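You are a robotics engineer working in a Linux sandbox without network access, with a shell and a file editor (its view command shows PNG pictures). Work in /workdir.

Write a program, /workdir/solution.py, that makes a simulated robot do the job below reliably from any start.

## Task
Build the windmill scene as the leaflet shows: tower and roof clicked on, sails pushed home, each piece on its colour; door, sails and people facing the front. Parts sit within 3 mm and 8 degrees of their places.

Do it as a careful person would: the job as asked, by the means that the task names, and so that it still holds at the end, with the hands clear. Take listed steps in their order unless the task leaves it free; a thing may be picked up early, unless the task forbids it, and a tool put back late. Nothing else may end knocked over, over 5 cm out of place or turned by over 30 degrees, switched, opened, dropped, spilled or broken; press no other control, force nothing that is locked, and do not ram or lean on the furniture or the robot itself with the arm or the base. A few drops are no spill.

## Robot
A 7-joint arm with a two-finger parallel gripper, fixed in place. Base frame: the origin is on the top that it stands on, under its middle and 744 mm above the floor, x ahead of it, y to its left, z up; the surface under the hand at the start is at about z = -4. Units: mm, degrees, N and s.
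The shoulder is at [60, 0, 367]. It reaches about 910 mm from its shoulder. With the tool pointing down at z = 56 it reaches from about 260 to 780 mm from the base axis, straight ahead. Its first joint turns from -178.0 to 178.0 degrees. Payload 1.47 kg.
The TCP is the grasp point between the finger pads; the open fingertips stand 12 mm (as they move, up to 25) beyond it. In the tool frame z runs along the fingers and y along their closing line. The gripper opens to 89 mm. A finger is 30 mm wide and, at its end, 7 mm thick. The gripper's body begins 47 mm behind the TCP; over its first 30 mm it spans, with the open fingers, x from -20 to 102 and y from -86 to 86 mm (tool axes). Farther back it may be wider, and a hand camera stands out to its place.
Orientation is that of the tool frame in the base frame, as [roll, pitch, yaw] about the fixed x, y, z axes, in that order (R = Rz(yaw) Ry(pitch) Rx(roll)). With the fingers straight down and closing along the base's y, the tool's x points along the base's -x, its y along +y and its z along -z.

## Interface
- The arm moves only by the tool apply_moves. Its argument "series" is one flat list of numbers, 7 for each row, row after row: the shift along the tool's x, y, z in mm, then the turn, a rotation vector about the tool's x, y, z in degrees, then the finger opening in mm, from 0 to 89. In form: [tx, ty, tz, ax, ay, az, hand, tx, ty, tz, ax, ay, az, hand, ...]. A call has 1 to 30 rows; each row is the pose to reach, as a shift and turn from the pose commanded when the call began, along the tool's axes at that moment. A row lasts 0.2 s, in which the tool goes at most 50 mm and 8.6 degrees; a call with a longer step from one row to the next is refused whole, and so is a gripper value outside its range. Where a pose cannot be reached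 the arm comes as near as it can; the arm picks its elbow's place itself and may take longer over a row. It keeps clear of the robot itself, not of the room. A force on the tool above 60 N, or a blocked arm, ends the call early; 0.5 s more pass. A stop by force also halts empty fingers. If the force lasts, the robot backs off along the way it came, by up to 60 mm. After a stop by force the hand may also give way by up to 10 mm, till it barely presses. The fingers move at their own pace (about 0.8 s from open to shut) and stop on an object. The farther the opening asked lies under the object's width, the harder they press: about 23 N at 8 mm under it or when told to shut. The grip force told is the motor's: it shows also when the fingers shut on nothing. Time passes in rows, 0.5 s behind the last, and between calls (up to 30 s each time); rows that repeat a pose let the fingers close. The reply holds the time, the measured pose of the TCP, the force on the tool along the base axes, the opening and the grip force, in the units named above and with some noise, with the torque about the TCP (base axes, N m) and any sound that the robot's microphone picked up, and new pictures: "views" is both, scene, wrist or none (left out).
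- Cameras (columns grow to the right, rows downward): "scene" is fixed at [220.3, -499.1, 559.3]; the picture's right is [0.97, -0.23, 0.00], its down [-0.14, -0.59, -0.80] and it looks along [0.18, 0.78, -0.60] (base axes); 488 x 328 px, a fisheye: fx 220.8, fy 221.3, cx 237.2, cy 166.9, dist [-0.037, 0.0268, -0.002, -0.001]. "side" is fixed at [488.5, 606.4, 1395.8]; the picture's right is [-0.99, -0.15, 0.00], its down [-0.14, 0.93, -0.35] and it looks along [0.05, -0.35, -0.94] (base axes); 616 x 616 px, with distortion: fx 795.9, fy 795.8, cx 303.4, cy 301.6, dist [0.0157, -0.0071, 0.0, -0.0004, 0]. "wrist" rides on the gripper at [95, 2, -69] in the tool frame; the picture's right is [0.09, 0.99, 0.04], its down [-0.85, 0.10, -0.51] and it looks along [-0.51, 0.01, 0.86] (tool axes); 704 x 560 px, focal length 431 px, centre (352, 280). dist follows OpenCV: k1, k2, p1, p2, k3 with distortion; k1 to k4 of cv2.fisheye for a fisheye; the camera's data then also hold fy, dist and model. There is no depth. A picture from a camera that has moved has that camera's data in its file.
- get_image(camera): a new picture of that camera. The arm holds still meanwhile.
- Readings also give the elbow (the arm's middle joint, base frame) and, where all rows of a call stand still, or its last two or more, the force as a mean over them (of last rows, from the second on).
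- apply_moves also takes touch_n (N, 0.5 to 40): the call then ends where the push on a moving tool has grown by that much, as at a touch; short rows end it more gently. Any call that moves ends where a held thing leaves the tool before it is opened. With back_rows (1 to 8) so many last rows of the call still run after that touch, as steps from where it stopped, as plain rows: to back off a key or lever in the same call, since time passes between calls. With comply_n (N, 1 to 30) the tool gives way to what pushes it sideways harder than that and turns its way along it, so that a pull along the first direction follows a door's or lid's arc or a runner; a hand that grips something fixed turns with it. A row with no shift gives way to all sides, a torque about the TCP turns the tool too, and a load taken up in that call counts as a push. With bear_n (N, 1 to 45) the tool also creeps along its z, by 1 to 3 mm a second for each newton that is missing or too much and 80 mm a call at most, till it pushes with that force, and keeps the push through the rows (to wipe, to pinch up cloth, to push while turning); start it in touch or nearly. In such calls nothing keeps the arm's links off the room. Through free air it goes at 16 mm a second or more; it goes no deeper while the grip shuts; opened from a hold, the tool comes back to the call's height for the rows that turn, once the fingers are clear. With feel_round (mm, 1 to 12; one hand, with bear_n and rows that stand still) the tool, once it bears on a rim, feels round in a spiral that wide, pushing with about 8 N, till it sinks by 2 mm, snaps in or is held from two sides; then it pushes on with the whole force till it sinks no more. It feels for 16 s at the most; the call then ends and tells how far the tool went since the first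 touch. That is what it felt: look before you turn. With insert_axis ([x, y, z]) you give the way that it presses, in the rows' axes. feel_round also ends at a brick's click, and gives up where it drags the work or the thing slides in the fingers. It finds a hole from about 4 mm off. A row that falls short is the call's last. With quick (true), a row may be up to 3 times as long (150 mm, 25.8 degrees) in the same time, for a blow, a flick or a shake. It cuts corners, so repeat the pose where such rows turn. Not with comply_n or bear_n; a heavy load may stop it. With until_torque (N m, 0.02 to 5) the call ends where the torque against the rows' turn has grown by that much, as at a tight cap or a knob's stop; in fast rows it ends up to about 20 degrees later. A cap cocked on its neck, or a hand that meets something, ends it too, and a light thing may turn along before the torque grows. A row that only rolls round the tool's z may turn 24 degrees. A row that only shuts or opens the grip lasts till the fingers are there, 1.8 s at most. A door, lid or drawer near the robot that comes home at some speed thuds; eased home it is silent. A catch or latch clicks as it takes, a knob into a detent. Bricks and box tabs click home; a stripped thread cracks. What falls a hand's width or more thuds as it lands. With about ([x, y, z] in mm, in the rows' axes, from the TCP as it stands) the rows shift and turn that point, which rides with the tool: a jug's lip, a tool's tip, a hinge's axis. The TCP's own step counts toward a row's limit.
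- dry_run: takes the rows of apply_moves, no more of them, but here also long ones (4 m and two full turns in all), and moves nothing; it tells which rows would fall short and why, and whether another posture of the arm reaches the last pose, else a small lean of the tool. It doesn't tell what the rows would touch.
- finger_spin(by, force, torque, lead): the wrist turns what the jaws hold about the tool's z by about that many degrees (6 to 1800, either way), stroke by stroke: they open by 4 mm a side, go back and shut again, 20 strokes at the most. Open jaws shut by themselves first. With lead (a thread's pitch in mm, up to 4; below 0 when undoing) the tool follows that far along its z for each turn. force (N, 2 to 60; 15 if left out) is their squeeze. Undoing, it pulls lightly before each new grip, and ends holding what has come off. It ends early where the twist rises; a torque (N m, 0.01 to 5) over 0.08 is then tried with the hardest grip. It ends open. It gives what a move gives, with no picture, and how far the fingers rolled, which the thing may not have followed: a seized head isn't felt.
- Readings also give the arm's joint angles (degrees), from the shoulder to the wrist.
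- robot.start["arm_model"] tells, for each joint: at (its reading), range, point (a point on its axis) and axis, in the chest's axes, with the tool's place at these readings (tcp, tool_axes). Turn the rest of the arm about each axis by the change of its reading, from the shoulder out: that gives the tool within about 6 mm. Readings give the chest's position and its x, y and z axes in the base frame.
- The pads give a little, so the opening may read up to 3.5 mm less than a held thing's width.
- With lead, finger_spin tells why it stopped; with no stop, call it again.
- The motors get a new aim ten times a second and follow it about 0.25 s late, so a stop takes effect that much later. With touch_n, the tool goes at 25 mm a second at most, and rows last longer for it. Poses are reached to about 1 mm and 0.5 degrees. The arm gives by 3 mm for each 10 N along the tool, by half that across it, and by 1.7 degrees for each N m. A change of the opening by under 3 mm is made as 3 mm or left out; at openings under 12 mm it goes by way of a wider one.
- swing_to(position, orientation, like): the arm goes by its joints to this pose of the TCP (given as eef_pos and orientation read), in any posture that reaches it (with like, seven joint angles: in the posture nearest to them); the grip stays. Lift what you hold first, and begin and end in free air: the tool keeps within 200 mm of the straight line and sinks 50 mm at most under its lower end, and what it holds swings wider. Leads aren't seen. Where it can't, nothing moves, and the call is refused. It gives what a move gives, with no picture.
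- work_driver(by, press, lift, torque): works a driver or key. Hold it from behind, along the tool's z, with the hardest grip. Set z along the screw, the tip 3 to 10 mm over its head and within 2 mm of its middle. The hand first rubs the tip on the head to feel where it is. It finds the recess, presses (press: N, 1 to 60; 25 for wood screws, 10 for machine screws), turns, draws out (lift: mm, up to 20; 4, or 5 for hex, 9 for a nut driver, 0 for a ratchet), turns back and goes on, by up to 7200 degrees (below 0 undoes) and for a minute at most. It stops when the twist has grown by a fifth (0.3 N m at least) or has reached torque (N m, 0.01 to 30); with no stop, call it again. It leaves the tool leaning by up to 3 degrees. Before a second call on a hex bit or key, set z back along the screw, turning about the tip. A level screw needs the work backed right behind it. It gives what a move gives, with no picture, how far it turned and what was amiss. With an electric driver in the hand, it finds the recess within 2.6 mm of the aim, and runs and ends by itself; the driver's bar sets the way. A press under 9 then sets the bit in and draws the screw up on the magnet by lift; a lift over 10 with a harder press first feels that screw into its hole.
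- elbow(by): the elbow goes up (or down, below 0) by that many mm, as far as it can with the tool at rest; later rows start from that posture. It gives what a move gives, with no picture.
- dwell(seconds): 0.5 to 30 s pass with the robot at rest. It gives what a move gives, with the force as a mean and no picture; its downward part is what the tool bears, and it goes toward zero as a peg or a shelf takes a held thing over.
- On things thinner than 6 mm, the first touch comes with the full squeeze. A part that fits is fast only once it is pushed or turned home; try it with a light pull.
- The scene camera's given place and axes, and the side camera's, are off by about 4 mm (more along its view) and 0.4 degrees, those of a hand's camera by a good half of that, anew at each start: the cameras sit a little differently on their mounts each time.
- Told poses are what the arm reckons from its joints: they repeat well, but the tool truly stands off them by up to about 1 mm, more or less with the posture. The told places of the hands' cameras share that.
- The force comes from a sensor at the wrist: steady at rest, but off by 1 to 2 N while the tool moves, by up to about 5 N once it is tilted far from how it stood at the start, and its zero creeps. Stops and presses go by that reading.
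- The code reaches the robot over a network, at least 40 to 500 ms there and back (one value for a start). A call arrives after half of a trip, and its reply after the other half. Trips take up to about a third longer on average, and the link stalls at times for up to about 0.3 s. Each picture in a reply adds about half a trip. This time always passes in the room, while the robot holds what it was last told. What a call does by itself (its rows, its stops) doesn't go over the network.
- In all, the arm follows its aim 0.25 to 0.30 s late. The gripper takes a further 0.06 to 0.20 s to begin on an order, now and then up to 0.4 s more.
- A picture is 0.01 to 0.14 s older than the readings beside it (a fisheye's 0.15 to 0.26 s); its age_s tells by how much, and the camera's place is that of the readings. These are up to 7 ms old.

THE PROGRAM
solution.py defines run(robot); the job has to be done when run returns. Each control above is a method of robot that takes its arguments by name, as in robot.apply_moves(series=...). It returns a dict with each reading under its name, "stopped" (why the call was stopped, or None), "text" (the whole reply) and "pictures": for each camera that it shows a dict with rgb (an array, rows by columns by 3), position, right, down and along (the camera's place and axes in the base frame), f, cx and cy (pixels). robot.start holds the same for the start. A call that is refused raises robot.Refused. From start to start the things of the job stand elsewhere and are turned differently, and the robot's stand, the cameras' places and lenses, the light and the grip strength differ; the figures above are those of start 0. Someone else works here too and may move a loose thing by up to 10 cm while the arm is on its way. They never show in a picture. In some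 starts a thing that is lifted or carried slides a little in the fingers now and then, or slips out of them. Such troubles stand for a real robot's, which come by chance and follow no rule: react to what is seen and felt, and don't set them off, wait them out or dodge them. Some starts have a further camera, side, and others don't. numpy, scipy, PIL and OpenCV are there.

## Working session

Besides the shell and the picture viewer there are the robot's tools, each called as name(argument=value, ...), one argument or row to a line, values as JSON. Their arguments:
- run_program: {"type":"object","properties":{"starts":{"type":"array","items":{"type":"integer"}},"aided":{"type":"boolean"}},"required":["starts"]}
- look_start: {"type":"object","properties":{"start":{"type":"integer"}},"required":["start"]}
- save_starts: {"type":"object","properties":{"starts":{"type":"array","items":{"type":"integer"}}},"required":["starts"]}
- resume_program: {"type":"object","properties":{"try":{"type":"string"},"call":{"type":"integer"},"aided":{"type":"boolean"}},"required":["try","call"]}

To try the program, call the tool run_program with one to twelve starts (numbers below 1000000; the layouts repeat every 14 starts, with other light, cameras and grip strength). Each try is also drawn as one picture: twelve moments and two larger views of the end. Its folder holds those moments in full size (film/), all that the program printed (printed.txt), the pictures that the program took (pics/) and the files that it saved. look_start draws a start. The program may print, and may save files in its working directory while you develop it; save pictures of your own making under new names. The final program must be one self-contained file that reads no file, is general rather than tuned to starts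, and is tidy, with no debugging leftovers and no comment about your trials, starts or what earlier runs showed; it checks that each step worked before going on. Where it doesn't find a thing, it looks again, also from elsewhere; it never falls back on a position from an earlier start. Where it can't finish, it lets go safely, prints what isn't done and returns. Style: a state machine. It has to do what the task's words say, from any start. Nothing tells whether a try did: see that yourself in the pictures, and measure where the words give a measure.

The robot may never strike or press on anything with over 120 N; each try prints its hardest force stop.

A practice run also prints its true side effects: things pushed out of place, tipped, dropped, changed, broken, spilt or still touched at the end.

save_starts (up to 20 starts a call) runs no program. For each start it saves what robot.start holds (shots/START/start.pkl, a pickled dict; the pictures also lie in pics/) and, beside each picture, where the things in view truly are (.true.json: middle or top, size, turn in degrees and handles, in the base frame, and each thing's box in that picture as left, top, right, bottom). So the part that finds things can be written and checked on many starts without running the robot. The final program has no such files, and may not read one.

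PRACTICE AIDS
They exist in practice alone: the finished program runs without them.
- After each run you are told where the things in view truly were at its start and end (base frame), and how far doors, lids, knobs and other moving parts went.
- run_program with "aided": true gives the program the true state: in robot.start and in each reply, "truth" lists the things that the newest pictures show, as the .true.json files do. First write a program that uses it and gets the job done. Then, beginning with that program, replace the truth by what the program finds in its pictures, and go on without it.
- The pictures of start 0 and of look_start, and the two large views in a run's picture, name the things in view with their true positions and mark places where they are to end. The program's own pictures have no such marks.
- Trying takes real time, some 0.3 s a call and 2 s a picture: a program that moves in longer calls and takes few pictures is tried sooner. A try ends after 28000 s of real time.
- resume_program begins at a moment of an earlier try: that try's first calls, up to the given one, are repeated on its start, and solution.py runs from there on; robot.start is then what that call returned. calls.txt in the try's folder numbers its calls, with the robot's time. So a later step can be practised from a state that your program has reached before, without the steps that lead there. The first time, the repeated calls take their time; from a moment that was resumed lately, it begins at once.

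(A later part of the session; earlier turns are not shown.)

```bash
cd /workdir && cat src/15_kit.py src/20_view.py
```

```text
# ---------------------------------------------------------------- the kit

HILL_TOP, SPOT_FLOOR, SOCKET_FLOOR = 14, 9.9, 6
SOCKET = (-36.5, 20.5)
SPOTS = {
    "left cypress": ((-80.9, 29.3), "green spot"), "right cypress": ((80.9, 29.3), "green spot"),
    "drummer": ((45.7, 29.3), "red"), "shepherd": ((10.5, 29.3), "brown"),
    "sack": ((-80.9, -29.3), "yellow"), "well": ((65.6, -1.1), "slate"),
    "water carrier": ((80.9, -29.3), "blue"), "lavender seller": ((45.7, -29.3), "purple"),
    "miller": ((10.5, -29.3), "white"),
}
BASE = ((0, 0), (7.5, 0), (8, 0.6), (8, 4.5), (7.4, 5))


def hill_skins():
    long, wide, corner = 90.7, 38.6, 9.3
    rim = [[x, y, 90 * i + a] for i, (x, y) in enumerate([(long, wide), (-long, wide), (-long, -wide), (long, -wide)])
           for a in range(0, 91, 15)] + [[long, wide, 360]]
    rim = resampled(np.multiply(rim, [1, 1, 0.1]), 2.5)[0]
    flank = np.array([(0, 0), (0, 3), (0, 6), (0, 9), (0, 13.8), (-0.2, HILL_TOP)])
    grid = (rim * [1, 1, 0])[:, None] + heading(10 * rim[:, 2])[:, None] * (corner + flank[:, :1]) + Z * flank[:, 1:]
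    skins = [skin(grid, ["plaster"], True)]
    top, edges = sheet("plaster", (-95, -44, HILL_TOP), 190 * X, 88 * Y, step=0.8)
    hollows = [(SOCKET, "hollow", 13.6, SOCKET_FLOOR)] + [(at, paint, 8.4, SPOT_FLOOR) for at, paint in SPOTS.values()]
    for at, paint, radius, floor in hollows:
        top = pick(top, norm(top.middle[:, :2] - at) > radius + 0.7)
        skins.append(lathe("plaster", (radius + 1, HILL_TOP), (radius, HILL_TOP), (radius, floor),
                           paint, (0, floor), at=(*at, 0)))
    return skins + [(top, pick(edges, slice(0)))]


def tower_skins():
    return [lathe("stone", (0, 0), (12.5, 0), (12.9, 0.8), (12.9, 7), (17, 7), (15.5, 73), (10.7, 73),
                  "hollow", (10.5, 65), (0, 65)),
            lathe("door", (17.2, 7.6), (16.8, 29.1), arc=20.8),
            lathe("black", (16.3, 45.7), (16.1, 54.8), arc=12.7)]


def roof_skins():
    return [lathe("timber", (0, 0), (9.6, 0), (10, 0.8), (10, 6), (15.7, 6.2), (15.8, 20.8),
                  "tile", (17.6, 21.1), (17.6, 21.5), (0.8, 40.6), (0, 41)),
            lathe("brass", (5, 0), (3.8, 0), "timber", (0, 0), at=(0, -15.9, 13.6), axis=-Y, step=0.8)]


def sails_skins():
    skins = [lathe("axle", (0, 0), (2.7, 0), (2.7, 22), "knob", (4.7, 22.1), (4.6, 26), (5.7, 26.3), (5.6, 39.5),
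                   (2.6, 42), (0, 42))]
    for angle in range(45, 360, 90):
        out, side = heading(angle), heading(angle + 90)
        skins += [rod("spar", 5 * out + 28.6 * Z, 48 * out + 28.6 * Z, 1.3),
                  sheet("cloth", 15 * out + 1.2 * side + 28.5 * Z, 33.2 * out, 11.8 * side)]
    return skins


def cypress_skins():
    return [lathe("green spot", *BASE, (2.4, 5), (2.4, 8),
                  "green", (4, 8), (7.2, 13.8), (7.8, 27.8), (6.8, 43.4), (3.5, 57.1), (0.6, 65.3), (0, 65.6))]


def sack_skins():
    return [lathe("yellow", *BASE, "sacking", (7.5, 8), (7.5, 17.4), (3, 22.6), (4.7, 26.8), (0, 27))]


def well_skins():
    return [lathe("slate", *BASE[:3], (7.8, 17.1), (7.3, 17.4), (5.8, 17.5), (5.7, 15.9), "water", (0, 15.5))]


def figure_skins(coat, legs, hat, brim, *load):
    """A clay figure: a man, or without legs a woman, with a load in the hands."""
    skins = [lathe(coat, *BASE, (0, 5))]
    if legs:
        skins += [lathe(legs, (2.6, 5), (2.4, 15.4), at=(side * 3.1, 0, 0)) for side in (-1, 1)]
        skins += [lathe(coat, (0, 15.4), (6.7, 15.6), (6.2, 22), (6.1, 30.3), (3.2, 33.7))]
    else:
        skins += [lathe(coat, (6.9, 5), (6.8, 16), (5.5, 22), (5.7, 30.3), (3.2, 33.7)),
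                  lathe("linen", (7.2, 8.4), (7.1, 16), (6.3, 20.5), arc=43)]
    skins += [lathe("skin", (2.7, 33.4), (3.5, 35), (3.8, 38),
                    hat, (brim, 37.9), (brim, 38.7), (3.5, 38.8), (2.9, 42), (0, 42))]
    for side in (-1, 1):
        elbow, hand = (side * 5.9, -2.8, 24), (side * 3.4, -6.2, 23.3)
        skins += [rod(coat, (side * 5.3, 0, 29.5), elbow, 1.8), rod(coat, elbow, hand, 1.6),
                  lathe("skin", (0, -1.8), (1.6, -0.8), (1.6, 0.8), (0, 1.8), at=hand)]
    return skins + [lathe(*load, at=(0, -7.3, 0))]


FIGURES = {
    "drummer": ("red", "linen", "black", 5.5, "blue", (0, 15), (3, 16.2), (3.1, 21.5), "linen", (3.6, 22), (0, 22)),
    "shepherd": ("brown", "slate", "felt", 5.9, "white", (0, 18), (1.9, 19), (3.3, 22), (2.3, 24.5), (0, 25.4)),
    "water carrier": ("blue", None, "white", 4.1,
                      "jug", (0, 17), (1.7, 17.4), (3.1, 20.8), (1.4, 24.5), (1.9, 26.2), (0, 26.5)),
    "lavender seller": ("purple", None, "straw", 6.4,
                        "bread", (0, 16.5), (2.3, 18), (2.9, 22), "lilac", (3.2, 23.5), (3, 25.5), (0, 26.5)),
    "miller": ("white", "grey", "white", 3.9, "bread", (0, 17), (1.7, 18), (3, 21), (1.8, 25.5), (0, 26.6)),
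}


SPIN_STEP = ROUND = 15
SPINS = np.arange(0, 360, SPIN_STEP)


class Kind:
    """A sort of part.  It is described in kit units and keeps its measures in mm.

    paints, middle: its main paints, and the height at which they are looked for
    tilts: the ways it can rest
    period: the turn about its axis after which it looks the same
    sunk: how deep it goes into its seat
    width: how thick it is between the fingers
    holds: how far down the fingertips may reach, and how far they may then be turned from its sides; best first
    marks: the paint of its back, then the paints that only its front has
    press: for a part that has to be pressed home, the height at which the fingertips bear on it, and their opening
    """

    def __init__(self, scale, skins, paints, middle, tilts=(0,), period=360, sunk=0, width=0, holds=(), marks=(),
                 press=()):
        self.shape, self.seated = Shape(skins, scale), Shape(skins, scale, sunk) if sunk else None
        self.paints, self.marks = ([PAINT[name] for name in names] for names in (paints, marks))
        self.middle, self.sunk, self.width = scale * middle * Z, scale * sunk, scale * width
        self.holds = [(scale * height, leeway) for height, leeway in holds]
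        self.press = [scale * length for length in press]
        self.period, self.hull = period, self.shape.hull
        self.height, self.radius = self.hull[:, 2].max(), norm(self.hull[:, :2]).max()
        self.rests = [self.resting(tilt) for tilt in tilts]

    def resting(self, tilt):
        """The poses in which it rests at this tilt, with its middle over the origin."""
        step = 15 if self.period == 90 or not tilt else 45
        yaw, roll = lattice((0, 345 if tilt else 0, 15), (0, max(self.period - step, 0), step)).T
        poses = turn(Z, yaw) @ turn(Y, tilt) @ turn(Z, roll) @ shift(-self.middle)
        return shift(-carry(poses, self.hull)[..., 2].min(1)[:, None] * Z) @ poses

    @cached_property
    def boxes(self):
        """Boxes round its slices."""
        slices = np.round(self.hull[:, 2] / 12)
        return [(*np.ravel([piece.min(0), piece.max(0)], "F"), 1)
                for piece in (self.hull[slices == level] for level in np.unique(slices))]


def hill_kind(scale):
    return Kind(scale, hill_skins(), ["plaster"], HILL_TOP)


def part_kinds(scale):
    small = {"sunk": HILL_TOP - SPOT_FLOOR, "width": 15.6}
    cypress = Kind(scale, cypress_skins(), ["green"], 30, [0, 90], ROUND, holds=[(22, 90), (28, 90), (36, 90)], **small)
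    kinds = {
        "tower": Kind(scale, tower_skins(), ["stone"], 38, [0, 91], sunk=6.9, width=33, holds=[(38, 90), (48, 90)],
                      marks=["stone", "door", "black"], press=(73, 22)),
        "roof": Kind(scale, roof_skins(), ["tile"], 25, [0, 46, 83, 131], sunk=6, width=35, holds=[(11, 90), (16, 90)],
                     marks=["timber", "brass"], press=(35, 11.5)),
        "sails": Kind(scale, sails_skins(), ["knob"], 35, [0, 36, 160], 90, sunk=22, width=11.4,
                      holds=[(32, 90), (34, 90)]),
        "left cypress": cypress, "right cypress": cypress,
        "sack": Kind(scale, sack_skins(), ["sacking"], 13, [0, 92], ROUND, holds=[(9, 90), (13, 90)], **small),
        "well": Kind(scale, well_skins(), ["slate", "water"], 9, [0, 90], ROUND, holds=[(9, 90), (12, 90)], **small),
    }
    for name, looks in FIGURES.items():
        coat, legs, _, _, load = looks[:5]
        kinds[name] = Kind(scale, figure_skins(*looks), [coat], 22, [0, 93], holds=[(20, 15), (27, 90)],
                           marks=[coat, load] if legs else [coat, load, "linen"], **small)
    return kinds

# ---------------------------------------------------------------- pictures

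Matches = namedtuple("Matches", "point pixel normal length merit")
Fit = namedtuple("Fit", "numbers support")
Sighting = namedtuple("Sighting", "pose quality")

FIXED = 1e-4            # the spread of a number that a fit has to leave alone


def camera_pose(picture):
    pose = shift(picture["position"])
    pose[:3, :3] = Rotation.from_matrix(np.stack([picture[k] for k in ("right", "down", "along")], 1)).as_matrix()
    return pose


class View:
    """One picture of the wrist camera.  Its methods take points in the camera's frame."""

    def __init__(self, camera, picture, opening):
        self.camera, self.told, self.rgb = camera, camera_pose(picture), picture["rgb"]
        self.focal, self.centre = picture["f"], np.array([picture["cx"], picture["cy"]]) - 0.5
        self.tool = self.told @ inverse(camera.mount)
        self.clear = np.pad(np.ones(np.subtract(self.rgb.shape[:2], 6), np.uint8), 3)
        for box in finger_boxes(opening):
            self.cover(carry(inverse(self.pose) @ self.tool, box_corners(box)))

    @property
    def pose(self):
        return self.told @ self.camera.fix

    @cached_property
    def codes(self):
        return colour_code(cv2.GaussianBlur(np.float32(self.rgb), (0, 0), 0.8) * np.float32(self.camera.gain))

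    def pixels(self, points):
        return self.centre + self.focal * points[..., :2] / np.maximum(points[..., 2:], 1)

    def cover(self, points):
        """Marks the outline of a convex thing as telling nothing about what is looked for."""
        if points[:, 2].min() > 5:
            cv2.fillConvexPoly(self.clear, cv2.convexHull(np.int32(np.round(self.pixels(points)))), 0)

    def behind(self, things):
        """This view with things, pairs of a shape and its pose, covered."""
        self.codes
        view = copy(self)
        view.clear = self.clear.copy()
        for shape, pose in things:
            for piece in shape.pieces:
                view.cover(carry(inverse(self.pose) @ pose, piece))
        view.clear = cv2.erode(view.clear, np.ones((5, 5), np.uint8))
        return view

    def index(self, points):
        """The numbers of the pixels that show these points; beyond the border, those of the border."""
        zoom = self.focal / np.maximum(points[..., 2], 1)
        column, row = (np.clip(points[..., i] * zoom + float(self.centre[i] + 0.5), 0, count - 1).astype(np.int32)
                       for i, count in enumerate(self.clear.shape[::-1]))
        return row * self.clear.shape[1] + column

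    def shows(self, points):
        return self.clear.take(self.index(points)) > 0

    def sample(self, points, paint):
        """Whether each point is in clear view, and how like the paint it looks."""
        index = self.index(points)
        clear = self.clear.take(index)
        return clear, clear * LIKENESS[paint, self.codes.take(index)]

    def match_outline(self, shape, frame, reach):
        """For each outline edge in view, the best fitting change of colour within reach pixels of it."""
        index, left, right = shape.outline_seen(origin(inverse(frame)))
        point, tangent = shape.edges.middle[index], shape.edges.tangent[index]
        pixel = self.pixels(carry(frame, point))
        run = self.pixels(carry(frame, point + tangent / 2)) - self.pixels(carry(frame, point - tangent / 2))
        shown = self.shows(carry(frame, point)) & (norm(run) > 0.1)
        point, left, right, pixel, run = (a[shown] for a in (point, left, right, pixel, run))
        normal, length = unit(run)[:, ::-1] * [-1, 1], np.minimum(norm(run), 4)
        if not len(point):
            return Matches(point, pixel, normal, length, length)
        steps = np.arange(-reach - 2, reach + 2.1, 0.5)
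        line = pixel[:, None] + steps[:, None] * normal[:, None]
        colour = np.mean([cv2.remap(self.rgb, np.float32(line + k * unit(run)[:, None]), None, cv2.INTER_LINEAR)
                          for k in (-1, 0, 1)], 0, np.float32) * np.float32(self.camera.gain)
        change = colour[:, 5:-1] - colour[:, 1:-5]
        shade = unit(colour[:, 3:-3] + 4)
        slope = norm(2 * change - 1.55 * shade * dot(change, shade)[..., None])
        before, here, after = slope[:, :-2], slope[:, 1:-1], slope[:, 2:]
        contrast = here / (colour[:, 4:-4].mean(2) + 25)
        code, agreement = colour_code(colour), 0
        for paint, own, other in ((left, code[:, :-8], code[:, 8:]), (right, code[:, 8:], code[:, :-8])):
            agreement = agreement + LIKENESS[paint[:, None], own] * (1 - 0.8 * LIKENESS[paint[:, None], other])
        agreement /= ((left >= 0).astype(int) + (right >= 0))[:, None]
        merit = (here >= before) * (here > after) * contrast ** 2 / (contrast ** 2 + 0.12 ** 2) * np.sqrt(0.02 + agreement)
        row, best = np.arange(len(point)), (merit * np.exp(-0.5 * (steps[4:-4] / reach) ** 2)).argmax(1)
        before, here, after = before[row, best], here[row, best], after[row, best]
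        fine = np.clip(0.25 * (after - before) / np.maximum(2 * here - before - after, 1e-6), -0.25, 0.25)
        return Matches(point, pixel + (steps[4:-4][best] + fine)[:, None] * normal, normal, length, merit[row, best])


def fit_outline(shape, views, frames_for, spread, reaches):
    """Finds the numbers for which frames_for(numbers), the shape's frames in the cameras, suit the pictures.

    The numbers are expected within their spread of zero, but clear pictures overrule that.
    """
    spread = np.asarray(spread, float)
    numbers = np.zeros(len(spread))
    for reach in reaches:
        frames = frames_for(numbers)
        slopes = np.array([(frames_for(numbers + step) - frames) / 1e-4 for step in 1e-4 * np.eye(len(spread))])
        matches = [view.match_outline(shape, frame, reach) for view, frame in zip(views, frames)]
        rows, misses = [], []
        for view, frame, slope, match in zip(views, frames, slopes.swapaxes(0, 1), matches):
            local = carry(frame, match.point)
            pull = np.c_[match.normal, -dot(match.normal, local[:, :2]) / local[:, 2]] * view.focal / local[:, 2:]
            rows.append(dot(carry(slope, match.point), pull).T)
            misses.append(dot(match.pixel - view.pixels(local), match.normal))
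        rows, misses, match = np.vstack(rows), np.concatenate(misses), joined(matches)
        step = 0 * numbers
        for tolerance in np.maximum(reach / np.arange(2, 8), 0.5):
            trust = match.length * match.merit / (1 + ((misses - rows @ step) / tolerance) ** 2)
            prior = 4 / (spread ** 2 + (numbers + step) ** 2 / 4)
            information = (rows.T * trust) @ rows + np.diag(prior)
            step = np.linalg.solve(information, (rows.T * trust) @ misses - prior * numbers)
        numbers = numbers + step
    support = match.length * match.merit @ np.exp(-0.5 * (misses - rows @ step) ** 2) / (match.length.sum() + 20)
    return Fit(numbers, support)


SPOKES = np.float32(heading(np.arange(0, 360, 30))[:, :2])


def resemblance(shape, views, poses, least_seen=0.7):
    """How well the pictures agree with each pose, from 0 to 1: the right paints within the outline, and not round it."""
    total, weight = np.zeros((2, len(poses)))
    for view in views:
        frames = np.float32(inverse(view.pose) @ poses)
        sight = (np.einsum("ni,nij->nj", origin(frames), frames[:, :3, :3]) @ SIGHTS.T).argmin(1)
        places, paints = (table[sight] for table in shape.samples)
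        points = carry(frames, places)
        clear, like = view.sample(points, paints)
        rim = np.arange(len(poses))[:, None], (SPOKES @ view.pixels(points).swapaxes(1, 2)).argmax(2)
        spill = view.sample(points[rim] + np.pad(7 * SPOKES, ((0, 0), (0, 1))), paints[rim])
        total += like.mean(1) * (1 - 0.8 * spill[1].sum(1) / (spill[0].sum(1) + 1))
        weight += clear.mean(1)
    return total / np.maximum(weight, least_seen)


def sight(shape, views, pose, pivot, spread, reaches=(5, 3, 2)):
    """The pose near this one that suits the pictures best, and how well they bear out its outline and paints."""
    if not views:
        return Sighting(pose, 0)
    cameras = inverse(np.array([view.pose for view in views]))
    fit = fit_outline(shape, views, lambda twist: cameras @ twisted(pose, twist, pivot), spread, reaches)
    pose = twisted(pose, fit.numbers, pivot)
    return Sighting(pose, np.sqrt(fit.support * resemblance(shape, views, pose[None], 0.3)[0]))


def climb(shape, views, poses, middle, jitter):
    """Improves the best of some poses by ever smaller random steps.  Gives the best found, and its resemblance."""
    random, scores = np.random.default_rng(0), resemblance(shape, views, poses)
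    for count, size in ((8, 1), (8, 0.8), (5, 0.6), (3, 0.45), (2, 0.3), (1, 0.2)):
        best = np.resize(poses[np.argsort(-scores)[:count]], (120 // count, count, 4, 4))
        twists = size * np.multiply(jitter, random.normal(size=best.shape[:2] + (6,)))
        twists[0] = 0
        tried = twisted(best, twists, shift(carry(best, middle)))
        scores = resemblance(shape, views, tried.reshape(-1, 4, 4)).reshape(-1, count)
        poses, scores = tried[scores.argmax(0), np.arange(count)], scores.max(0)
    return poses[0], scores[0]


def front_evidence(kind, views, poses):
    """For each pose, how far the pictures show the marks of the front just where they would be."""
    patches = pick(kind.shape.patches, np.isin(kind.shape.patches.paint, kind.marks[1:]))
    evidence = np.zeros((len(poses), len(views)))
    for (row, pose), (column, view) in product(enumerate(poses), enumerate(views)):
        frame = inverse(view.pose) @ pose
        seen = kind.shape.patches_seen(origin(inverse(frame)), patches)
        clear, like = view.sample(carry(frame, seen.middle), seen.paint)
        plain = view.sample(carry(frame, seen.middle), kind.marks[0])[1]
        evidence[row, column] = seen.area @ (like * like / (like + plain + 0.05) - 0.35 * clear) / patches.area.sum()
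    return evidence
```

```bash
cd /workdir && cat src/30_scene.py
```

```text
# ---------------------------------------------------------------- the scene

NOMINAL_SCALE = 1.72
FOUND, CONFIRMED = 0.43, 0.3    # the least quality of a sighting anywhere, and of one where a thing is expected
STEP = 5
PLAN = np.float32(lattice((-300, 1000, STEP), (-800, 1000, STEP), (0, 0, 1)).reshape(261, 361, 3))


class Camera:
    """The wrist camera, and what was learnt about the error of its mount and its colour cast."""

    def __init__(self, start):
        self.mount = inverse(pose_in(start)) @ camera_pose(start["pictures"]["wrist"])
        self.fix, self.gain = np.eye(4), np.ones(3)

    def balance(self, views, place):
        """Takes the commonest tint round a place for the table's."""
        colours = []
        for view in views:
            points = carry(inverse(view.pose), PLAN[norm(PLAN - place * [1, 1, 0]) < 400])
            colours.append(cv2.blur(view.rgb, (5, 5)).reshape(-1, 3)[view.index(points[view.shows(points)])])
        colours = np.vstack(colours)
        colours = colours[::1 + len(colours) // 800]
        tint = tone_of(colours)[:, 1:]
        alike = norm(tint[:, None] - tint) < 0.035
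        votes = alike.sum(1) * np.exp(-0.5 * (norm(tint - TONES[TABLE, 1:]) / 0.2) ** 2)
        self.gain = COLOURS["table"] / colours[alike[votes.argmax()]].mean(0)


class Part:
    """One part of the kit: where it belongs on its host, and where it is, unless it is lost or in the hand."""

    def __init__(self, name, kind, host=None, seat=None):
        self.name, self.kind, self.host, self.seat = name, kind, host, seat
        self.pose = self.last_place = None
        self.front_seen = self.seated = self.clicked = self.done = False
        self.tries = 0

    @property
    def shape(self):
        return self.kind.seated if self.seated else self.kind.shape

    @property
    def middle(self):
        return carry(self.pose, self.kind.middle)

    @property
    def points(self):
        return carry(self.pose, self.kind.hull)

    def lose(self):
        self.pose, self.last_place = None, self.middle
        self.front_seen = self.seated = self.clicked = self.done = False

    def alike(self, pose):
        """All poses in which it looks as in this one."""
        return pose @ turn(Z, np.arange(0, 360, self.kind.period))


def blurred(plan, width):
    return cv2.GaussianBlur(np.float32(plan), (0, 0), width / STEP)


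def opened(plan, cells):
    return cv2.morphologyEx(np.uint8(plan), cv2.MORPH_OPEN, np.ones(cells, np.uint8)) > 0


def tally(views, points, paint):
    """In how many views each point is seen, and in how many it looks like the paint."""
    return sum(np.array(view.sample(carry(np.float32(inverse(view.pose)), np.float32(points)), paint)) for view in views)


def plan_of(views, points, paint):
    """How like the paint each point looks, on average over the views."""
    seen, like = tally(views, points, paint)
    return like / (seen + 0.3)


def cell_at(points):
    cells = np.clip((points[..., :2] - PLAN[0, 0, :2]) / STEP + 0.5, 0, np.subtract(PLAN.shape[:2], 1))
    return tuple(np.moveaxis(cells.astype(np.int16), -1, 0))


def quality_of(sighting):
    return sighting.quality


def showing(views, point):
    return [view for view in views if view.shows(carry(inverse(view.pose), point + 12 * SIGHTS)).any()]


class Scene:
    """What the pictures have told about the table, the hill and the parts."""

    def __init__(self, camera):
        self.camera, self.scale, self.table = camera, NOMINAL_SCALE, 0.0
        self.hill, self.parts = Part("hill", hill_kind(NOMINAL_SCALE)), []
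        self.zone = self.open = None
        self.walls = self.clutter = np.zeros((0, 3))

    def known(self, but=None):
        return [part for part in (self.hill, *self.parts) if part.pose is not None and part is not but]

    def over_hill(self, points, margin=0):
        if self.hill.pose is None:
            return np.zeros(np.shape(points)[:-1], bool)
        return (abs(carry(inverse(self.hill.pose), points)) < self.hill.kind.hull.max(0) + margin)[..., :2].all(-1)

    def ground(self, points):
        """The height of what a loose thing rests on at these places."""
        return self.table + HILL_TOP * self.scale * self.over_hill(points)

    def points(self, but=None):
        return np.vstack([STAND, self.walls, self.clutter, *(part.points for part in self.known(but))])

    def obstacles(self, but=None):
        """What is in the way.  Till the table is mapped, all that could stand on it is."""
        return Obstacles(self.points(but), 150 if self.zone is None else self.table)

    def goal(self, part, like=None):
        """Where a part belongs; of the turns that look alike, the one nearest to a given pose."""
        goal = part.host.pose @ part.seat
        if tilt_of(goal) < 45:
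            goal = shift(origin(goal)) @ turn(Z, yaw_of(self.hill.pose))
        if like is None:
            return goal
        spin = yaw_of(inverse(goal) @ like)
        return goal @ turn(Z, spin if part.kind.period == ROUND else spin - wrap(spin, part.kind.period))

    def parking_place(self, near):
        """A place on the table with room all round, in easy reach."""
        free = np.uint8(self.open)
        free[cell_at(self.points())] = 0
        room = STEP * cv2.distanceTransform(free, cv2.DIST_L2, 5)
        stretch = abs(norm(PLAN) - 480)
        merit = np.minimum(room, 130) - stretch ** 2 / 500 - norm(PLAN - near) / 15
        return PLAN[np.unravel_index(np.where(room > 45, merit, -np.inf).argmax(), room.shape)] + self.table * Z

    def move(self, part, pose):
        """Gives a part a new pose, and takes along what is seated in it."""
        for other in self.parts:
            if other.seated and other.host is part:
                self.move(other, pose @ inverse(part.pose) @ other.pose)
        part.pose = pose

    def watch(self, view):
        """Nothing is in the way, and no loose part is still there, where a new picture shows the bare table."""
        self.carve([view])
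        for part in self.known()[1:]:
            seen, bare = tally([view], part.points, TABLE).mean(1)
            if not part.seated and seen > 0.5 and bare > 0.7 * seen:
                part.lose()

    def unhidden(self, views, part, place):
        """The views of a place, with the other parts that stand before it covered."""
        others = [other for other in self.known(part) if other is not self.hill]
        if part is self.hill:
            return [view.behind((other.shape, other.pose) for other in others) for view in views]
        return showing([view.behind((other.shape, other.pose) for other in others
                                    if norm(other.middle - origin(view.pose)) < norm(place - origin(view.pose)))
                        for view in showing(views, place)], place)

    def blobs(self, part, views, height, size):
        """The places on the ground above which a patch of the part's main paints shows, clearest first."""
        ground = PLAN + self.ground(PLAN)[..., None] * Z
        share = np.zeros(PLAN.shape[:2])
        share[self.zone] = sum(plan_of(views, ground[self.zone] + height * Z, paint) for paint in part.kind.paints)
        share[self.over_hill(PLAN, 12) | ~self.open] *= 0.3
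        for other in self.known(part)[1:]:
            share[cell_at(other.points[other.points[:, 2] < 70])] = 0
        contrast = blurred(share, size) - blurred(share, 3 * size)
        peaks = (contrast == cv2.dilate(contrast, np.ones((7, 7)))) & (contrast > max(0.015, 0.15 * contrast.max()))
        return ground[peaks][np.argsort(-contrast[peaks])[:5]]

    def guesses(self, part, views):
        """The poses that look most like a part, anywhere in view."""
        kind, guesses = part.kind, []
        size = 5 if kind.period == 90 else kind.radius / 2
        for rests in kind.rests:
            for place in self.blobs(part, views, carry(rests, kind.middle)[:, 2].min(), size):
                pose, score = climb(kind.shape, self.unhidden(views, part, place), shift(place) @ rests, kind.middle,
                                    [size / 2, size / 2, 2, 2, 2, 8])
                taken = any(norm(other.middle - carry(pose, kind.middle)) < 22 for other in self.known(part)[1:])
                if score > 0.25 and not taken:
                    guesses.append((score, pose))
        return [pose for _, pose in sorted(guesses, key=lambda guess: -guess[0])[:4]]

    def search(self, part, views):
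        """Looks for a loose part where it was and anywhere in view.  Tells whether it was found."""
        guesses = self.guesses(part, views) + ([] if part.pose is None else [part.pose])
        best = max((self.fit_loose(part, views, guess) for guess in guesses), key=quality_of, default=Sighting(None, 0))
        if best.quality and 60 < tilt_of(best.pose) < 120:
            end_for_end = twisted(best.pose, np.r_[0, 0, 0, 180 * Z], shift(carry(best.pose, part.kind.height / 2 * Z)))
            best = max(best, self.fit_loose(part, views, end_for_end), key=quality_of)
        if best.quality > FOUND:
            part.pose = best.pose
        return best.quality > FOUND

    def fit_loose(self, part, views, pose):
        """Sharpens the pose of a loose part.  One that nearly stands is taken to stand; sails rest anyhow."""
        kind, spread = part.kind, [5, 5, 3, 4, 4, 6]
        middle = carry(pose, kind.middle)
        if tilt_of(pose) < 15 and kind.period != 90:
            pose = shift([*middle[:2], self.ground(middle)]) @ turn(Z, yaw_of(pose))
            spread = [5, 5, 0.5 if len(views) > 1 else FIXED, FIXED, FIXED, 4]
        return sight(kind.shape, self.unhidden(views, part, middle), pose, shift(middle), spread)

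    def find_front(self, part, views):
        """Turns a part's pose to where the marks of its front show.  Tells whether they do."""
        views, poses = self.unhidden(views, part, part.middle), part.pose @ turn(Z, np.arange(0, 360, 4))
        evidence = front_evidence(part.kind, views, poses)
        evidence = np.maximum(evidence, 0.3 * evidence).sum(1)
        if evidence.max() < 0.025:
            return False
        pose = poses[evidence.argmax()]
        part.pose = sight(part.shape, views, pose, pose, [1, 1, FIXED, FIXED, FIXED, 5]).pose
        return True

    def refit(self, part, views):
        """Measures anew where the hill stands, and the mill up to this part.  Tells whether they are still there."""
        if part.host and not self.refit(part.host, views):
            return False
        pose, quality = sight(part.shape, self.unhidden(views, part, part.middle), upright(part.pose), upright(part.pose),
                              [2, 2, 0.5, FIXED, FIXED, 1], (5, 3, 2) if part.host else (10, 5, 3, 2))
        if quality > CONFIRMED:
            self.move(part, pose)
        return quality > CONFIRMED or part.clicked

    def measure_seated(self, part, views):
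        """Finds how a part sits in its seat.  Tells whether it is there."""
        pose, quality = sight(part.shape, self.unhidden(views, part, part.middle), part.pose,
                              part.pose @ shift(part.kind.sunk * Z), [1, 1, 1, 1, 1, 4], (8, 5, 3, 2))
        if quality > CONFIRMED:
            self.move(part, pose)
        return quality > CONFIRMED

    def sits_well(self, part, mm, degrees):
        error = inverse(self.goal(part, part.pose)) @ part.pose
        offset = carry(error, part.kind.middle) - part.kind.middle - 1.5 * Z * bool(part.kind.press and not part.clicked)
        return norm(offset) < mm and norm(turn_of(error)) < degrees

    def find_hill(self, views):
        """Tries the pattern of the hill's coloured spots at every place and turn; gives the best pose."""
        top = PLAN + (self.table + (HILL_TOP + SPOT_FLOOR) / 2 * self.scale) * Z
        plaster = blurred(plan_of(views, top, PAINT["plaster"]), 20)
        places, turns = PLAN[blurred(plaster, 30) >= 0.5 * plaster.max()], turn(Z, np.arange(0, 360, 4))
        scores = 0
        for at, paint in SPOTS.values():
            spots = np.sqrt(blurred(plan_of(views, top, PAINT[paint]), 7) * plaster)
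            scores += spots[cell_at(places + np.float32(rotate(turns, self.scale * np.r_[at, 0]))[:, None])]
        best_turn, best_place = np.unravel_index(scores.argmax(), scores.shape)
        return shift(places[best_place] + self.table * Z) @ turns[best_turn]

    def measure_hill(self, views, reaches):
        """Finds the hill's pose and size together with the error of the camera's mount."""
        views = self.unhidden(views, self.hill, self.hill.middle)
        told = np.array([view.told for view in views])
        pose = upright(self.hill.pose)

        def unpacked(numbers):
            return shift(numbers[:3]) @ pose @ turn(Z, numbers[3]), 1 + numbers[4] / 100, shift(numbers[5:8]) @ turn(numbers[8:])

        def frames_for(numbers):
            hill, stretch, fix = unpacked(numbers)
            return inverse(told @ fix) @ hill @ np.diag([stretch, stretch, stretch, 1])

        fit = fit_outline(self.hill.shape, views, frames_for, [9, 9, 6, 5, 6, 1.5, 1.5, 3, 0.2, 0.2, 0.2], reaches)
        self.hill.pose, stretch, self.camera.fix = unpacked(fit.numbers)
        self.scale, self.table = self.scale * stretch, self.hill.pose[2, 3]
        self.hill.kind = hill_kind(self.scale)
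        return fit.support

    def table_top(self, views, grid):
        """The cells of a grid where the table shows, or the hill lies."""
        ground = grid + self.table * Z
        top = opened(tally(views, ground, TABLE)[1] > 0.5, (3, 3)) | self.over_hill(ground, 8)
        labels = cv2.connectedComponents(np.uint8(top))[1]
        return labels == np.bincount(labels[top]).argmax()

    def map_table(self, views):
        """Finds the table top.  Where it ends at the back stands the leaflet, which leans, or else the fence."""
        top = opened(self.table_top(views, PLAN), (9, 9)) & (norm(PLAN) < 900)
        middle, sides, angle = cv2.minAreaRect(PLAN[top, :2])
        back = heading(angle + 90 * (sides[0] > sides[1]))
        frame = turn(Z, bearing(back * np.sign(back[:2] @ middle)))
        hidden = opened(~self.table_top(views, carry(frame, PLAN)), (27, 19)) & (PLAN[..., 0] > 250)
        ends = PLAN[hidden.argmax(0), np.arange(PLAN.shape[1])]
        ends = ends[ends[:, 0] > 300]
        edge = np.percentile(ends[:, 0], 90)
        slope = (ends[:, None] + np.arange(0, 310, 10)[:, None] * (Z + X / np.sqrt(3))).reshape(-1, 3)
        fence = lattice((edge + 15, edge + 15, 1), (-700, 700, 25), (0, 800, 25))
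        self.walls = carry(frame, np.vstack([slope[slope[:, 0] < edge][::2], fence])) + self.table * Z
        depth, lane, _ = np.moveaxis(carry(inverse(frame), PLAN), -1, 0)
        self.zone = (depth > depth[top].min()) & (depth < edge) & (lane > ends[0, 1]) & (abs(norm(PLAN) - 575) < 450)
        self.open = self.zone & (depth < np.interp(lane, ends[:, 1], ends[:, 0]))

    def map_clutter(self, views):
        """Takes whatever else hides the table for something in the way."""
        seen, bare = tally([self.without_kit(view) for view in views], PLAN + self.table * Z, TABLE)
        feet = PLAN[opened(self.open & (seen > 0) & (bare < 0.1), (3, 3))][::2]
        self.clutter = (feet[:, None] + (self.table + np.arange(5, 51, 9))[:, None] * Z).reshape(-1, 3)
        self.carve(views)

    def without_kit(self, view):
        return view.behind((part.shape, part.pose) for part in self.known())

    def carve(self, views):
        """Nothing is in the way where the table shows through."""
        self.clutter = self.clutter[tally(views, self.clutter, TABLE)[1] < 0.3]

    def lay_out_parts(self):
        """Lists the parts in the leaflet's order, each with its seat, at the size that the hill has."""
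        kinds, scale, earlier = part_kinds(self.scale), self.scale, self.parts
        tower = Part("tower", kinds["tower"], self.hill, shift(scale * np.r_[SOCKET, 7]))
        roof = Part("roof", kinds["roof"], tower, shift(scale * 67 * Z))
        sails = Part("sails", kinds["sails"], roof, shift(scale * np.array([0, 6.2, 13.6])) @ turn(X, 90))
        self.parts = [tower, roof, sails] + [Part(name, kinds[name], self.hill, shift(scale * np.r_[at, SPOT_FLOOR]))
                                             for name, (at, _) in SPOTS.items()]
        for part, same in zip(self.parts, earlier):
            part.pose = same.pose
```

```bash
cd /workdir && cat src/40_body.py src/45_arm.py src/50_eye.py
```

```text
# ---------------------------------------------------------------- the robot's body

WIDE_OPEN = 89
FAR = 30                # gaps beyond this count alike

# Boxes are rows of (x from, x to, y from, y to, z from, z to, radius of the edges) in their link's frame.
HAND = [(-22, 28, -53, 53, -85, -47, 6), (-38, 38, -53, 53, -155, -85, 16), (-57, -30, -16, 16, -124, -83, 2),
        (70, 113, -24, 22, -106, -57, 8), (30, 85, -12, 12, -135, -90, 8), (-20, 20, -62, 0, -185, -150, 8),
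        (-42, 42, -42, 42, -310, -115, 40)]
UPPER_ARM = [(-60, 60, -60, 60, -300, 0, 58), (-10, 110, -100, 100, -60, 60, 55)]
FOREARM = [(-50, 50, -75, 116, -60, 50, 35), (-50, 50, -50, 116, -330, 0, 45)]
WRIST = [(-120, 50, -70, 60, -50, 50, 45)]


def fingertip(opening):
    """How far the fingertips stand beyond the TCP: the fingers swing on links of 55 mm."""
    return np.sqrt(55 ** 2 - (opening / 2 - 8.9) ** 2) - 30.5


def finger_boxes(opening):
    inner, tip = opening / 2, fingertip(opening)
    spans = [(0, 7.5, -10, 0), (0, 14.5, -45, -10), (2, 25, -58, -36), (0, 41, -100, -50)]
    return [(-16, 16, *sorted((side * (inner + a), side * (inner + b))), tip + back, tip + front, 2)
            for side in (-1, 1) for a, b, back, front in spans]


def box_gaps(points, boxes):
    """Distances of points from boxes, negative inside."""
    radius = boxes[..., 6]
    beyond = np.maximum(boxes[..., 0:6:2] - points, points - boxes[..., 1:6:2]) + radius[..., None]
    outside = np.maximum(beyond, 0)
    return np.sqrt(np.einsum("...i,...i", outside, outside)) - radius


def box_corners(box):
    return np.array(list(product(box[0:2], box[2:4], box[4:6])), float)


def column(middle, radius, top):
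    angle, height = lattice((0, 360, 700 / radius), (0, top, 14)).T
    return np.add(middle, radius * heading(angle) + height[:, None] * Z)


# The robot's own stand: its plate, the foot under it and the mast behind.
PLATE = (-145, 144, -131, 226, 76, 104)
STAND = np.vstack([lattice((*PLATE[0:2], 9), (*PLATE[2:4], 9), (*PLATE[4:6], 28)),
                   column((0, 0, 0), 116, 76), column((-108, 178, 0), 45, 900)])


class Obstacles:
    """Points that the robot has to keep clear of, in bundles of neighbours, and the table top."""

    def __init__(self, points, table):
        points = np.resize(np.float32(points), (1, 2 ** int(np.ceil(np.log2(len(points)))), 3))
        while points.shape[1] > 32:
            widest = np.ptp(points, axis=1).argmax(1)
            order = np.take_along_axis(points, widest[:, None, None], 2).argsort(1)
            points = np.take_along_axis(points, order, 1).reshape(2 * len(points), -1, 3)
        self.points, self.table = points, table
        self.middles = (points.max(1) + points.min(1)) / 2
        self.radii = norm(points - self.middles[:, None]).max(1)

    def gaps(self, poses, boxes):
        """How near a link's boxes come to anything, for each of the link's poses."""
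        poses, boxes = np.float32(poses), np.float32(boxes)
        if len(poses) > 100:
            return np.concatenate([self.gaps(some, boxes) for some in np.array_split(poses, 2)])
        core = boxes[:, :6].reshape(-1, 3, 2) + boxes[:, 6, None, None] * [1, -1]
        lowest = (poses[:, None, 2, :3, None] * core).min(3).sum(2) - boxes[:, 6]
        gaps = np.minimum(lowest.min(1) + poses[:, 2, 3] - self.table, FAR)
        axes, places = poses[:, :3, :3], origin(poses)[:, None]
        middles = (self.middles - places) @ axes
        whole = np.where([1, 0, 1, 0, 1, 0, 1], boxes.min(0), boxes.max(0))
        pose, bundle = np.nonzero(box_gaps(middles, whole) - self.radii < gaps[:, None])
        rough = box_gaps(middles[pose, bundle][:, None], boxes)
        np.minimum.at(gaps, pose, rough.min(1) + self.radii[bundle])
        pair, box = np.nonzero(rough - self.radii[bundle, None] < gaps[pose, None])
        pose, bundle = pose[pair], bundle[pair]
        fine = box_gaps((self.points[bundle] - places[pose]) @ axes[pose], boxes[box, None])
        np.minimum.at(gaps, pose, fine.min(1))
        return gaps


def pose_in(reading):
    pose = shift(reading["eef_pos"])
    pose[:3, :3] = Rotation.from_euler("xyz", reading["orientation"], degrees=True).as_matrix()
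    return pose


class Chain:
    """The arm's joints.  Every method takes and gives many postures or poses at once."""

    def __init__(self, start):
        model = start["arm_model"]
        self.at, self.limits = np.array(model["at"]), np.array(model["range"]).T
        self.shoulder = np.add(model["point"][0], start["chest position"])
        self.points = np.add(model["point"], start["chest position"])
        self.axes = unit(model["axis"])
        self.crosses = np.cross(np.eye(3), self.axes[:, None])
        self.tool = pose_in(start)
        self.links = [(joint, self.frame(*axes), boxes) for joint, axes, boxes in
                      [(2, (2, 3, 2), UPPER_ARM), (4, (5, 5, 4), FOREARM), (5, (5, 5, 6), WRIST)]]

    def frame(self, point, y, z):
        frame = shift(self.points[point])
        frame[:3, :3] = np.stack([np.cross(self.axes[y], self.axes[z]), self.axes[y], self.axes[z]], 1)
        return frame

    def motions(self, joints):
        """How each link is moved from where it is at the start."""
        angle = np.radians(joints - self.at)[..., None, None]
        own = np.tile(np.eye(4), angle.shape)
        own[..., :3, :3] += np.sin(angle) * self.crosses + (1 - np.cos(angle)) * (self.crosses @ self.crosses)
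        own[..., :3, 3] = self.points - np.einsum("njab,jb->nja", own[..., :3, :3], self.points)
        for joint in range(1, 7):
            own[:, joint] = own[:, joint - 1] @ own[:, joint]
        return own

    def poses(self, joints):
        return self.motions(joints)[:, 6] @ self.tool

    def jacobians(self, joints):
        """The tool's poses, and how the joints move it; 5 mm count as much as a degree."""
        motions = self.motions(joints)
        tool = motions[:, 6] @ self.tool
        axes = np.einsum("njab,jb->nja", motions[..., :3, :3], self.axes)
        points = np.einsum("njab,jb->nja", motions[..., :3, :3], self.points) + origin(motions)
        sweep = np.radians(np.cross(axes, origin(tool)[:, None] - points)) / 5
        return tool, np.concatenate([sweep, axes], 2).swapaxes(1, 2)

    def plain_postures(self, goals):
        """First guesses: the arm in one plane, elbow up, with its last joint turned to suit."""
        joints = np.tile([0.0, 10, 0, 115, 0, 45, 0], (len(goals), 1))
        joints[:, 0] = bearing(origin(goals) - 150 * goals[:, :3, 2] - self.shoulder)
        tool = self.poses(joints)
        tool = swivel(tool[:, :3, 2], goals[:, :3, 2]) @ tool
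        joints[:, 6] = turn_of(inverse(tool) @ goals)[:, 2]
        return joints

    def solve(self, goals, like=None, rounds=20):
        """Postures that come as near as they can to the goals, and how awkward each is (infinite if short)."""
        joints = self.plain_postures(goals) if like is None else np.array(like, float)
        for left in range(rounds, -1, -1):
            tool, jacobian = self.jacobians(joints)
            error = np.hstack([(origin(goals) - origin(tool)) / 5, turn_of(goals @ inverse(tool))])
            square = jacobian @ jacobian.swapaxes(1, 2)
            if left:
                wish = -joints * [0, 0, 0.5, 0, 0.25, 0, 0]
                wish[:, 6] = np.clip(joints[:, 6], -155, 155) - joints[:, 6]
                wish *= like is None and left > 4
                rest = error - np.einsum("nij,nj->ni", jacobian, wish)
                step = wish + (np.linalg.solve(square + 2e-3 * np.eye(6), rest[..., None]) * jacobian).sum(1)
                joints += step / np.maximum(1, abs(step).max(1, keepdims=True) / 20)
                if like is None:
                    joints[:, 6] = wrap(joints[:, 6])
                joints[:, 3] = np.maximum(joints[:, 3], 27)
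        slack = np.minimum(joints - self.limits[0], self.limits[1] - joints).min(1)
        agility = np.sqrt(abs(np.linalg.eigvalsh(square)[:, 0]))
        strain = (8 / np.maximum(slack, 1)) ** 2 + (0.1 / (agility + 1e-3)) ** 2 + (joints[:, 2] / 60) ** 2
        return joints, np.where((norm(error) < 0.15) & (slack > 3), strain, np.inf)

    def gaps(self, joints, obstacles):
        """How near the arm's links come to anything in each posture."""
        motions = self.motions(joints)
        return np.min([obstacles.gaps(motions[:, joint] @ frame, boxes) for joint, frame, boxes in self.links], 0)

# ---------------------------------------------------------------- moving

BRISK, CAREFUL, CREEP = 120, 25, 6      # speeds in mm a second
ROW_TIME = 0.2
SIDE_GIVE = 0.2                         # mm that the arm gives for each newton across the tool
CRUISE_HEIGHTS = (135, 190, 250, 320, 400)
ROUTE_GAP = 22

Load = namedtuple("Load", "pose boxes width")       # a held part, in the tool's frame


class Setback(Exception):
    """A step did not work out; the robot has to look again."""


def crowding(gaps, least):
    """What it costs to come so near to things: nothing when far off, and no end under the least gap."""
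    return np.where(gaps < least, np.inf, 2.5 * least ** 1.5 * (1 / np.maximum(gaps, least) - 1 / FAR))


class Arm:
    """Moves the robot, and keeps its latest readings."""

    def __init__(self, robot):
        self.robot, self.chain = robot, Chain(robot.start)
        self.opening, self.load = WIDE_OPEN, None
        self.read(robot.start)
        self.aim = self.pose

    def read(self, reading):
        self.pose, self.joints = pose_in(reading), np.array(reading["joint angles"], float)
        self.width, self.squeeze = reading["grip_width"], reading["gripper_force"]
        self.force = np.array(reading.get("mean force", reading["contact_force"]), float)
        self.stopped, self.heard = reading["stopped"], str(reading.get("heard", ""))
        if self.load and (self.width < self.load.width - 8 or "left the tool" in str(self.stopped)):
            self.aim = self.pose
            raise Setback("the part slipped from the fingers")

    def holds(self):
        """Whether the load is still between the fingers after a moment's rest."""
        return self.robot.dwell(seconds=1)["grip_width"] > 4

    def slide(self, goal, speed=BRISK, rest=0, touch=None):
        """Moves the tool straight to a pose.  Tells whether it got there without being stopped."""
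        start, way = self.aim, inverse(self.aim) @ goal
        whole = np.r_[origin(way), turn_of(way)]
        count = int(np.ceil(max(min(norm(whole[:3]) / speed / ROW_TIME, 30 - rest), norm(whole[3:]) / 8, 1)))
        rows = [np.r_[whole * min(row / count, 1), self.opening] for row in range(1, count + rest + 1)]
        guard = {"touch_n": touch} if touch else {}
        self.read(self.robot.apply_moves(series=np.ravel(rows).tolist(), **guard))
        if self.stopped and "row's line" in self.stopped:
            got = origin(inverse(start) @ self.pose) @ whole[:3] / max(whole[:3] @ whole[:3], 1e-9)
            self.aim = start @ shift(got * whole[:3]) @ turn(whole[3:], np.clip(got, 0, 1))
        else:
            self.aim = self.pose if self.stopped else goal
        return not self.stopped

    def move_by(self, offset, speed=BRISK, rest=0, touch=None):
        return self.slide(shift(offset) @ self.aim, speed, rest, touch)

    def reach(self, goal, speed=BRISK):
        """Moves the tool straight to a pose, and corrects it till the readings agree."""
        for _ in range(3):
            if not self.slide(goal @ inverse(self.pose) @ self.aim, speed, rest=2):
                raise Setback(self.stopped)
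            if norm(origin(goal) - origin(self.pose)) < 0.3:
                return

    def feel_to(self, goal):
        """Moves the tool straight to a pose through what should be free air."""
        if not self.slide(goal @ inverse(self.pose) @ self.aim, CAREFUL, touch=6):
            raise Setback(f"the way was not free: {self.stopped}")

    def give_way(self, axis, free_force):
        """The shift that takes off the tool what pushes it across an axis."""
        push = self.force - free_force
        return SIDE_GIVE * (push - axis * (push @ axis))

    def set_fingers(self, opening):
        if opening != self.opening:
            self.opening = opening
            self.slide(self.aim, rest=1)

    def swing(self, joints, goal=None):
        """Turns the joints straight to a posture, in stages short enough to be predictable."""
        count = 1 + int(abs(joints - self.joints)[:6].max() / 55)
        stages = np.linspace(self.joints, joints, count + 1)[1:]
        poses = self.chain.poses(stages)
        if goal is not None:
            poses[-1] = goal
        for stage, pose in zip(stages, poses):
            angles = Rotation.from_matrix(pose[:3, :3]).as_euler("xyz", degrees=True)
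            try:
                self.read(self.robot.swing_to(position=origin(pose).tolist(), orientation=angles.tolist(),
                                              like=stage.tolist()))
            except self.robot.Refused as refusal:
                raise Setback(f"a swing was refused: {refusal}")
            self.aim = self.pose if self.stopped else pose
            if self.stopped:
                raise Setback(self.stopped)

    def hand_gaps(self, poses, obstacles, opening, load=None):
        gaps = obstacles.gaps(poses, HAND + finger_boxes(opening))
        return np.minimum(gaps, obstacles.gaps(poses @ load.pose, load.boxes)) if load else gaps

    def appraise(self, poses, lift, obstacles, opening, spare=0):
        """The postures from which to come straight to some poses from a lift away, and what each would cost."""
        way = shift(np.outer([0, 0.2, 0.5, 1] if lift.any() else [0], lift))[:, None] @ poses
        joints, cost = np.zeros((len(poses), 7)), np.zeros(len(poses))
        for boxes, least in ((finger_boxes(opening), 2), (HAND, 4)):
            gaps = obstacles.gaps(way.reshape(-1, 4, 4), boxes).reshape(len(way), -1)
            cost += crowding(gaps.min(0), max(least, spare))
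        free = np.isfinite(cost)
        if free.any():
            low, low_strain = self.chain.solve(poses[free])
            joints[free], high_strain = self.chain.solve(way[-1, free], low, 6)
            gaps = np.minimum(self.chain.gaps(low, obstacles), self.chain.gaps(joints[free], obstacles))
            cost[free] += np.maximum(low_strain, high_strain) + crowding(gaps, max(8, spare))
        return joints, cost

    def lifted(self, joints, height):
        """A posture like this one in which the hand and its load are at least so high."""
        pose = self.chain.poses(joints[None])[0]
        solids = [(pose, HAND + finger_boxes(self.width))]
        if self.load:
            solids.append((pose @ self.load.pose, self.load.boxes))
        rise = height - min(carry(frame, box_corners(box))[:, 2].min() for frame, boxes in solids for box in boxes)
        if rise < 12:
            return joints
        inward = -unit((origin(pose) - self.chain.shoulder) * [1, 1, 0])
        goals = shift(rise * (Z + np.outer([0, 0.25, -0.25, 0.5, -0.5, 1], inward))) @ pose
        postures, strain = self.chain.solve(goals, np.tile(joints, (len(goals), 1)))
        return postures[np.argmax(strain < 12)] if (strain < 12).any() else joints

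    def route_slack(self, route, obstacles):
        """By how much a route keeps farther from things than it must; near its ends it may pass closer."""
        levers = [14, 14, 9, 11, 5, 5, 2]       # mm that a degree of each joint can move the hand
        legs = [np.linspace(a, b, 2 + int(norm((b - a) * levers) / 14)) for a, b in zip(route, route[1:])]
        joints = np.vstack(legs)
        poses = self.chain.poses(joints)
        gaps = np.minimum(self.hand_gaps(poses, obstacles, self.width, self.load), self.chain.gaps(joints, obstacles))
        allowed = [min(0.7 * gaps[end], gaps[end] - 1) + 0.12 * norm(origin(poses) - origin(poses[end]))
                   for end in (0, -1)]
        return (gaps - np.minimum(np.minimum(*allowed), ROUTE_GAP)).min()

    def route_to(self, joints, obstacles):
        """The postures on a clear way up, across and down to a posture, or None."""
        ends = (self.joints, joints)
        for height in CRUISE_HEIGHTS:
            up, down = (self.lifted(end, obstacles.table + height) for end in ends)
            if self.route_slack([self.joints, up, down, joints], obstacles) >= 0:
                return [up, down, joints]
        tucked = [np.array([end[0], -15, 0, 105, 0, 60, end[6]]) for end in ends]
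        route = [up, *tucked, down, joints]
        return route if self.route_slack([self.joints, *route], obstacles) >= 0 else None

    def travel(self, goal, joints, obstacles):
        """Takes the tool to a pose in the given posture.  Tells whether there was a clear way."""
        route = self.route_to(joints, obstacles)
        if route is None:
            return False
        for posture in route[:-1]:
            if abs(posture - self.joints).max() > 0.5 and posture is not joints:
                self.swing(posture)
        self.swing(joints, goal)
        return True

# ---------------------------------------------------------------- looking

Outlook = namedtuple("Outlook", "distances elevations")
CLOSE = Outlook((180, 260), (32, 56))
OVERHEAD = Outlook((260, 320), (60, 84))
ACROSS = Outlook((270, 330), (35, 47))
DETAIL = Outlook((170, 210), (50, 70))


def survey_poses(shoulder, offset):
    """Two arcs of tool poses high over the table: one looks inward, the other outward."""
    arcs = [(azimuth, 400, 10, 0) for azimuth in range(-100, 101, 40)]
    arcs += [(azimuth, 470, 0, 150) for azimuth in range(95, -116, -30)]
    azimuth, radius, tilt, spin = np.transpose(arcs)
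    return (shift([*shoulder[:2], 380]) @ turn(Z, azimuth + offset) @ shift(np.outer(radius, X))
            @ turn(Y, -tilt) @ turn(X, 180) @ turn(Z, spin))


def viewpoints(target, outlook):
    """Camera poses that look at a place from all round."""
    azimuth, elevation, distance, roll = lattice((0, 340, 20), (*outlook.elevations, 12), (*outlook.distances, 40),
                                                 (-90, 210, 60)).T
    return shift(target) @ turn(Z, azimuth) @ turn(Y, -90 - elevation) @ shift(np.outer(-distance, Z)) @ turn(Z, roll)


def blocked(ways, points):
    """Which lines of sight from the origin pass close by any of the points."""
    points = np.float32(points[norm(points) < 220][::3])
    along = points @ np.float32(unit(ways)).T
    return ((along > 12) & (dot(points, points)[:, None] - along ** 2 < 14 ** 2)).any(0)


class Eye:
    """Carries the wrist camera to where it sees what is asked for."""

    def __init__(self, arm, scene):
        self.arm, self.scene = arm, scene

    def snap(self):
        view = View(self.scene.camera, self.arm.robot.get_image(camera="wrist")["pictures"]["wrist"], self.arm.width)
        if self.scene.parts:
            self.scene.watch(view)
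        return view

    def survey(self, offset):
        """Views of the whole table."""
        arm, obstacles, views = self.arm, self.scene.obstacles(), []
        poses = survey_poses(arm.chain.shoulder, offset)
        for pose, joints, cost in zip(poses, *arm.appraise(poses, 0 * Z, obstacles, WIDE_OPEN, 15)):
            if cost < np.inf and arm.travel(pose, joints, obstacles):
                arm.set_fingers(WIDE_OPEN)
                views.append(self.snap())
        return views

    def look(self, target, part, outlook, earlier, side=None):
        """A list with one more view of a place, unlike the earlier ones and if possible from the given side; or none."""
        arm, obstacles = self.arm, self.scene.obstacles()
        eyes = viewpoints(target, outlook)
        tools, ways = eyes @ inverse(self.scene.camera.mount), origin(eyes) - target
        dislike = ((180 - tilt_of(tools)) / 40) ** 2 + norm(ways) / 80 + 8 * blocked(ways, self.scene.points(part) - target)
        for view in earlier:
            dislike += 9 * np.exp(-(angle_between(ways, origin(view.pose) - target) / 45) ** 2)
        if side is not None:
            dislike += abs(wrap(bearing(ways) - side)) / 15
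        if outlook is CLOSE:
            dislike -= angle_between(ways, Z) / 12
        joints, cost = np.zeros((len(tools), 7)), np.full(len(tools), np.inf)
        for some in np.array_split(np.argsort(dislike), 12):
            if dislike[some[0]] + 2 < cost.min():
                joints[some], effort = arm.appraise(tools[some], 0 * Z, obstacles, WIDE_OPEN, 20)
                cost[some] = dislike[some] + effort + abs(joints[some] - arm.joints).max(1) / 150
        for best in np.argsort(cost)[:8]:
            if cost[best] < np.inf and arm.travel(tools[best], joints[best], obstacles):
                arm.set_fingers(WIDE_OPEN)
                return [self.snap()]
        return []
```

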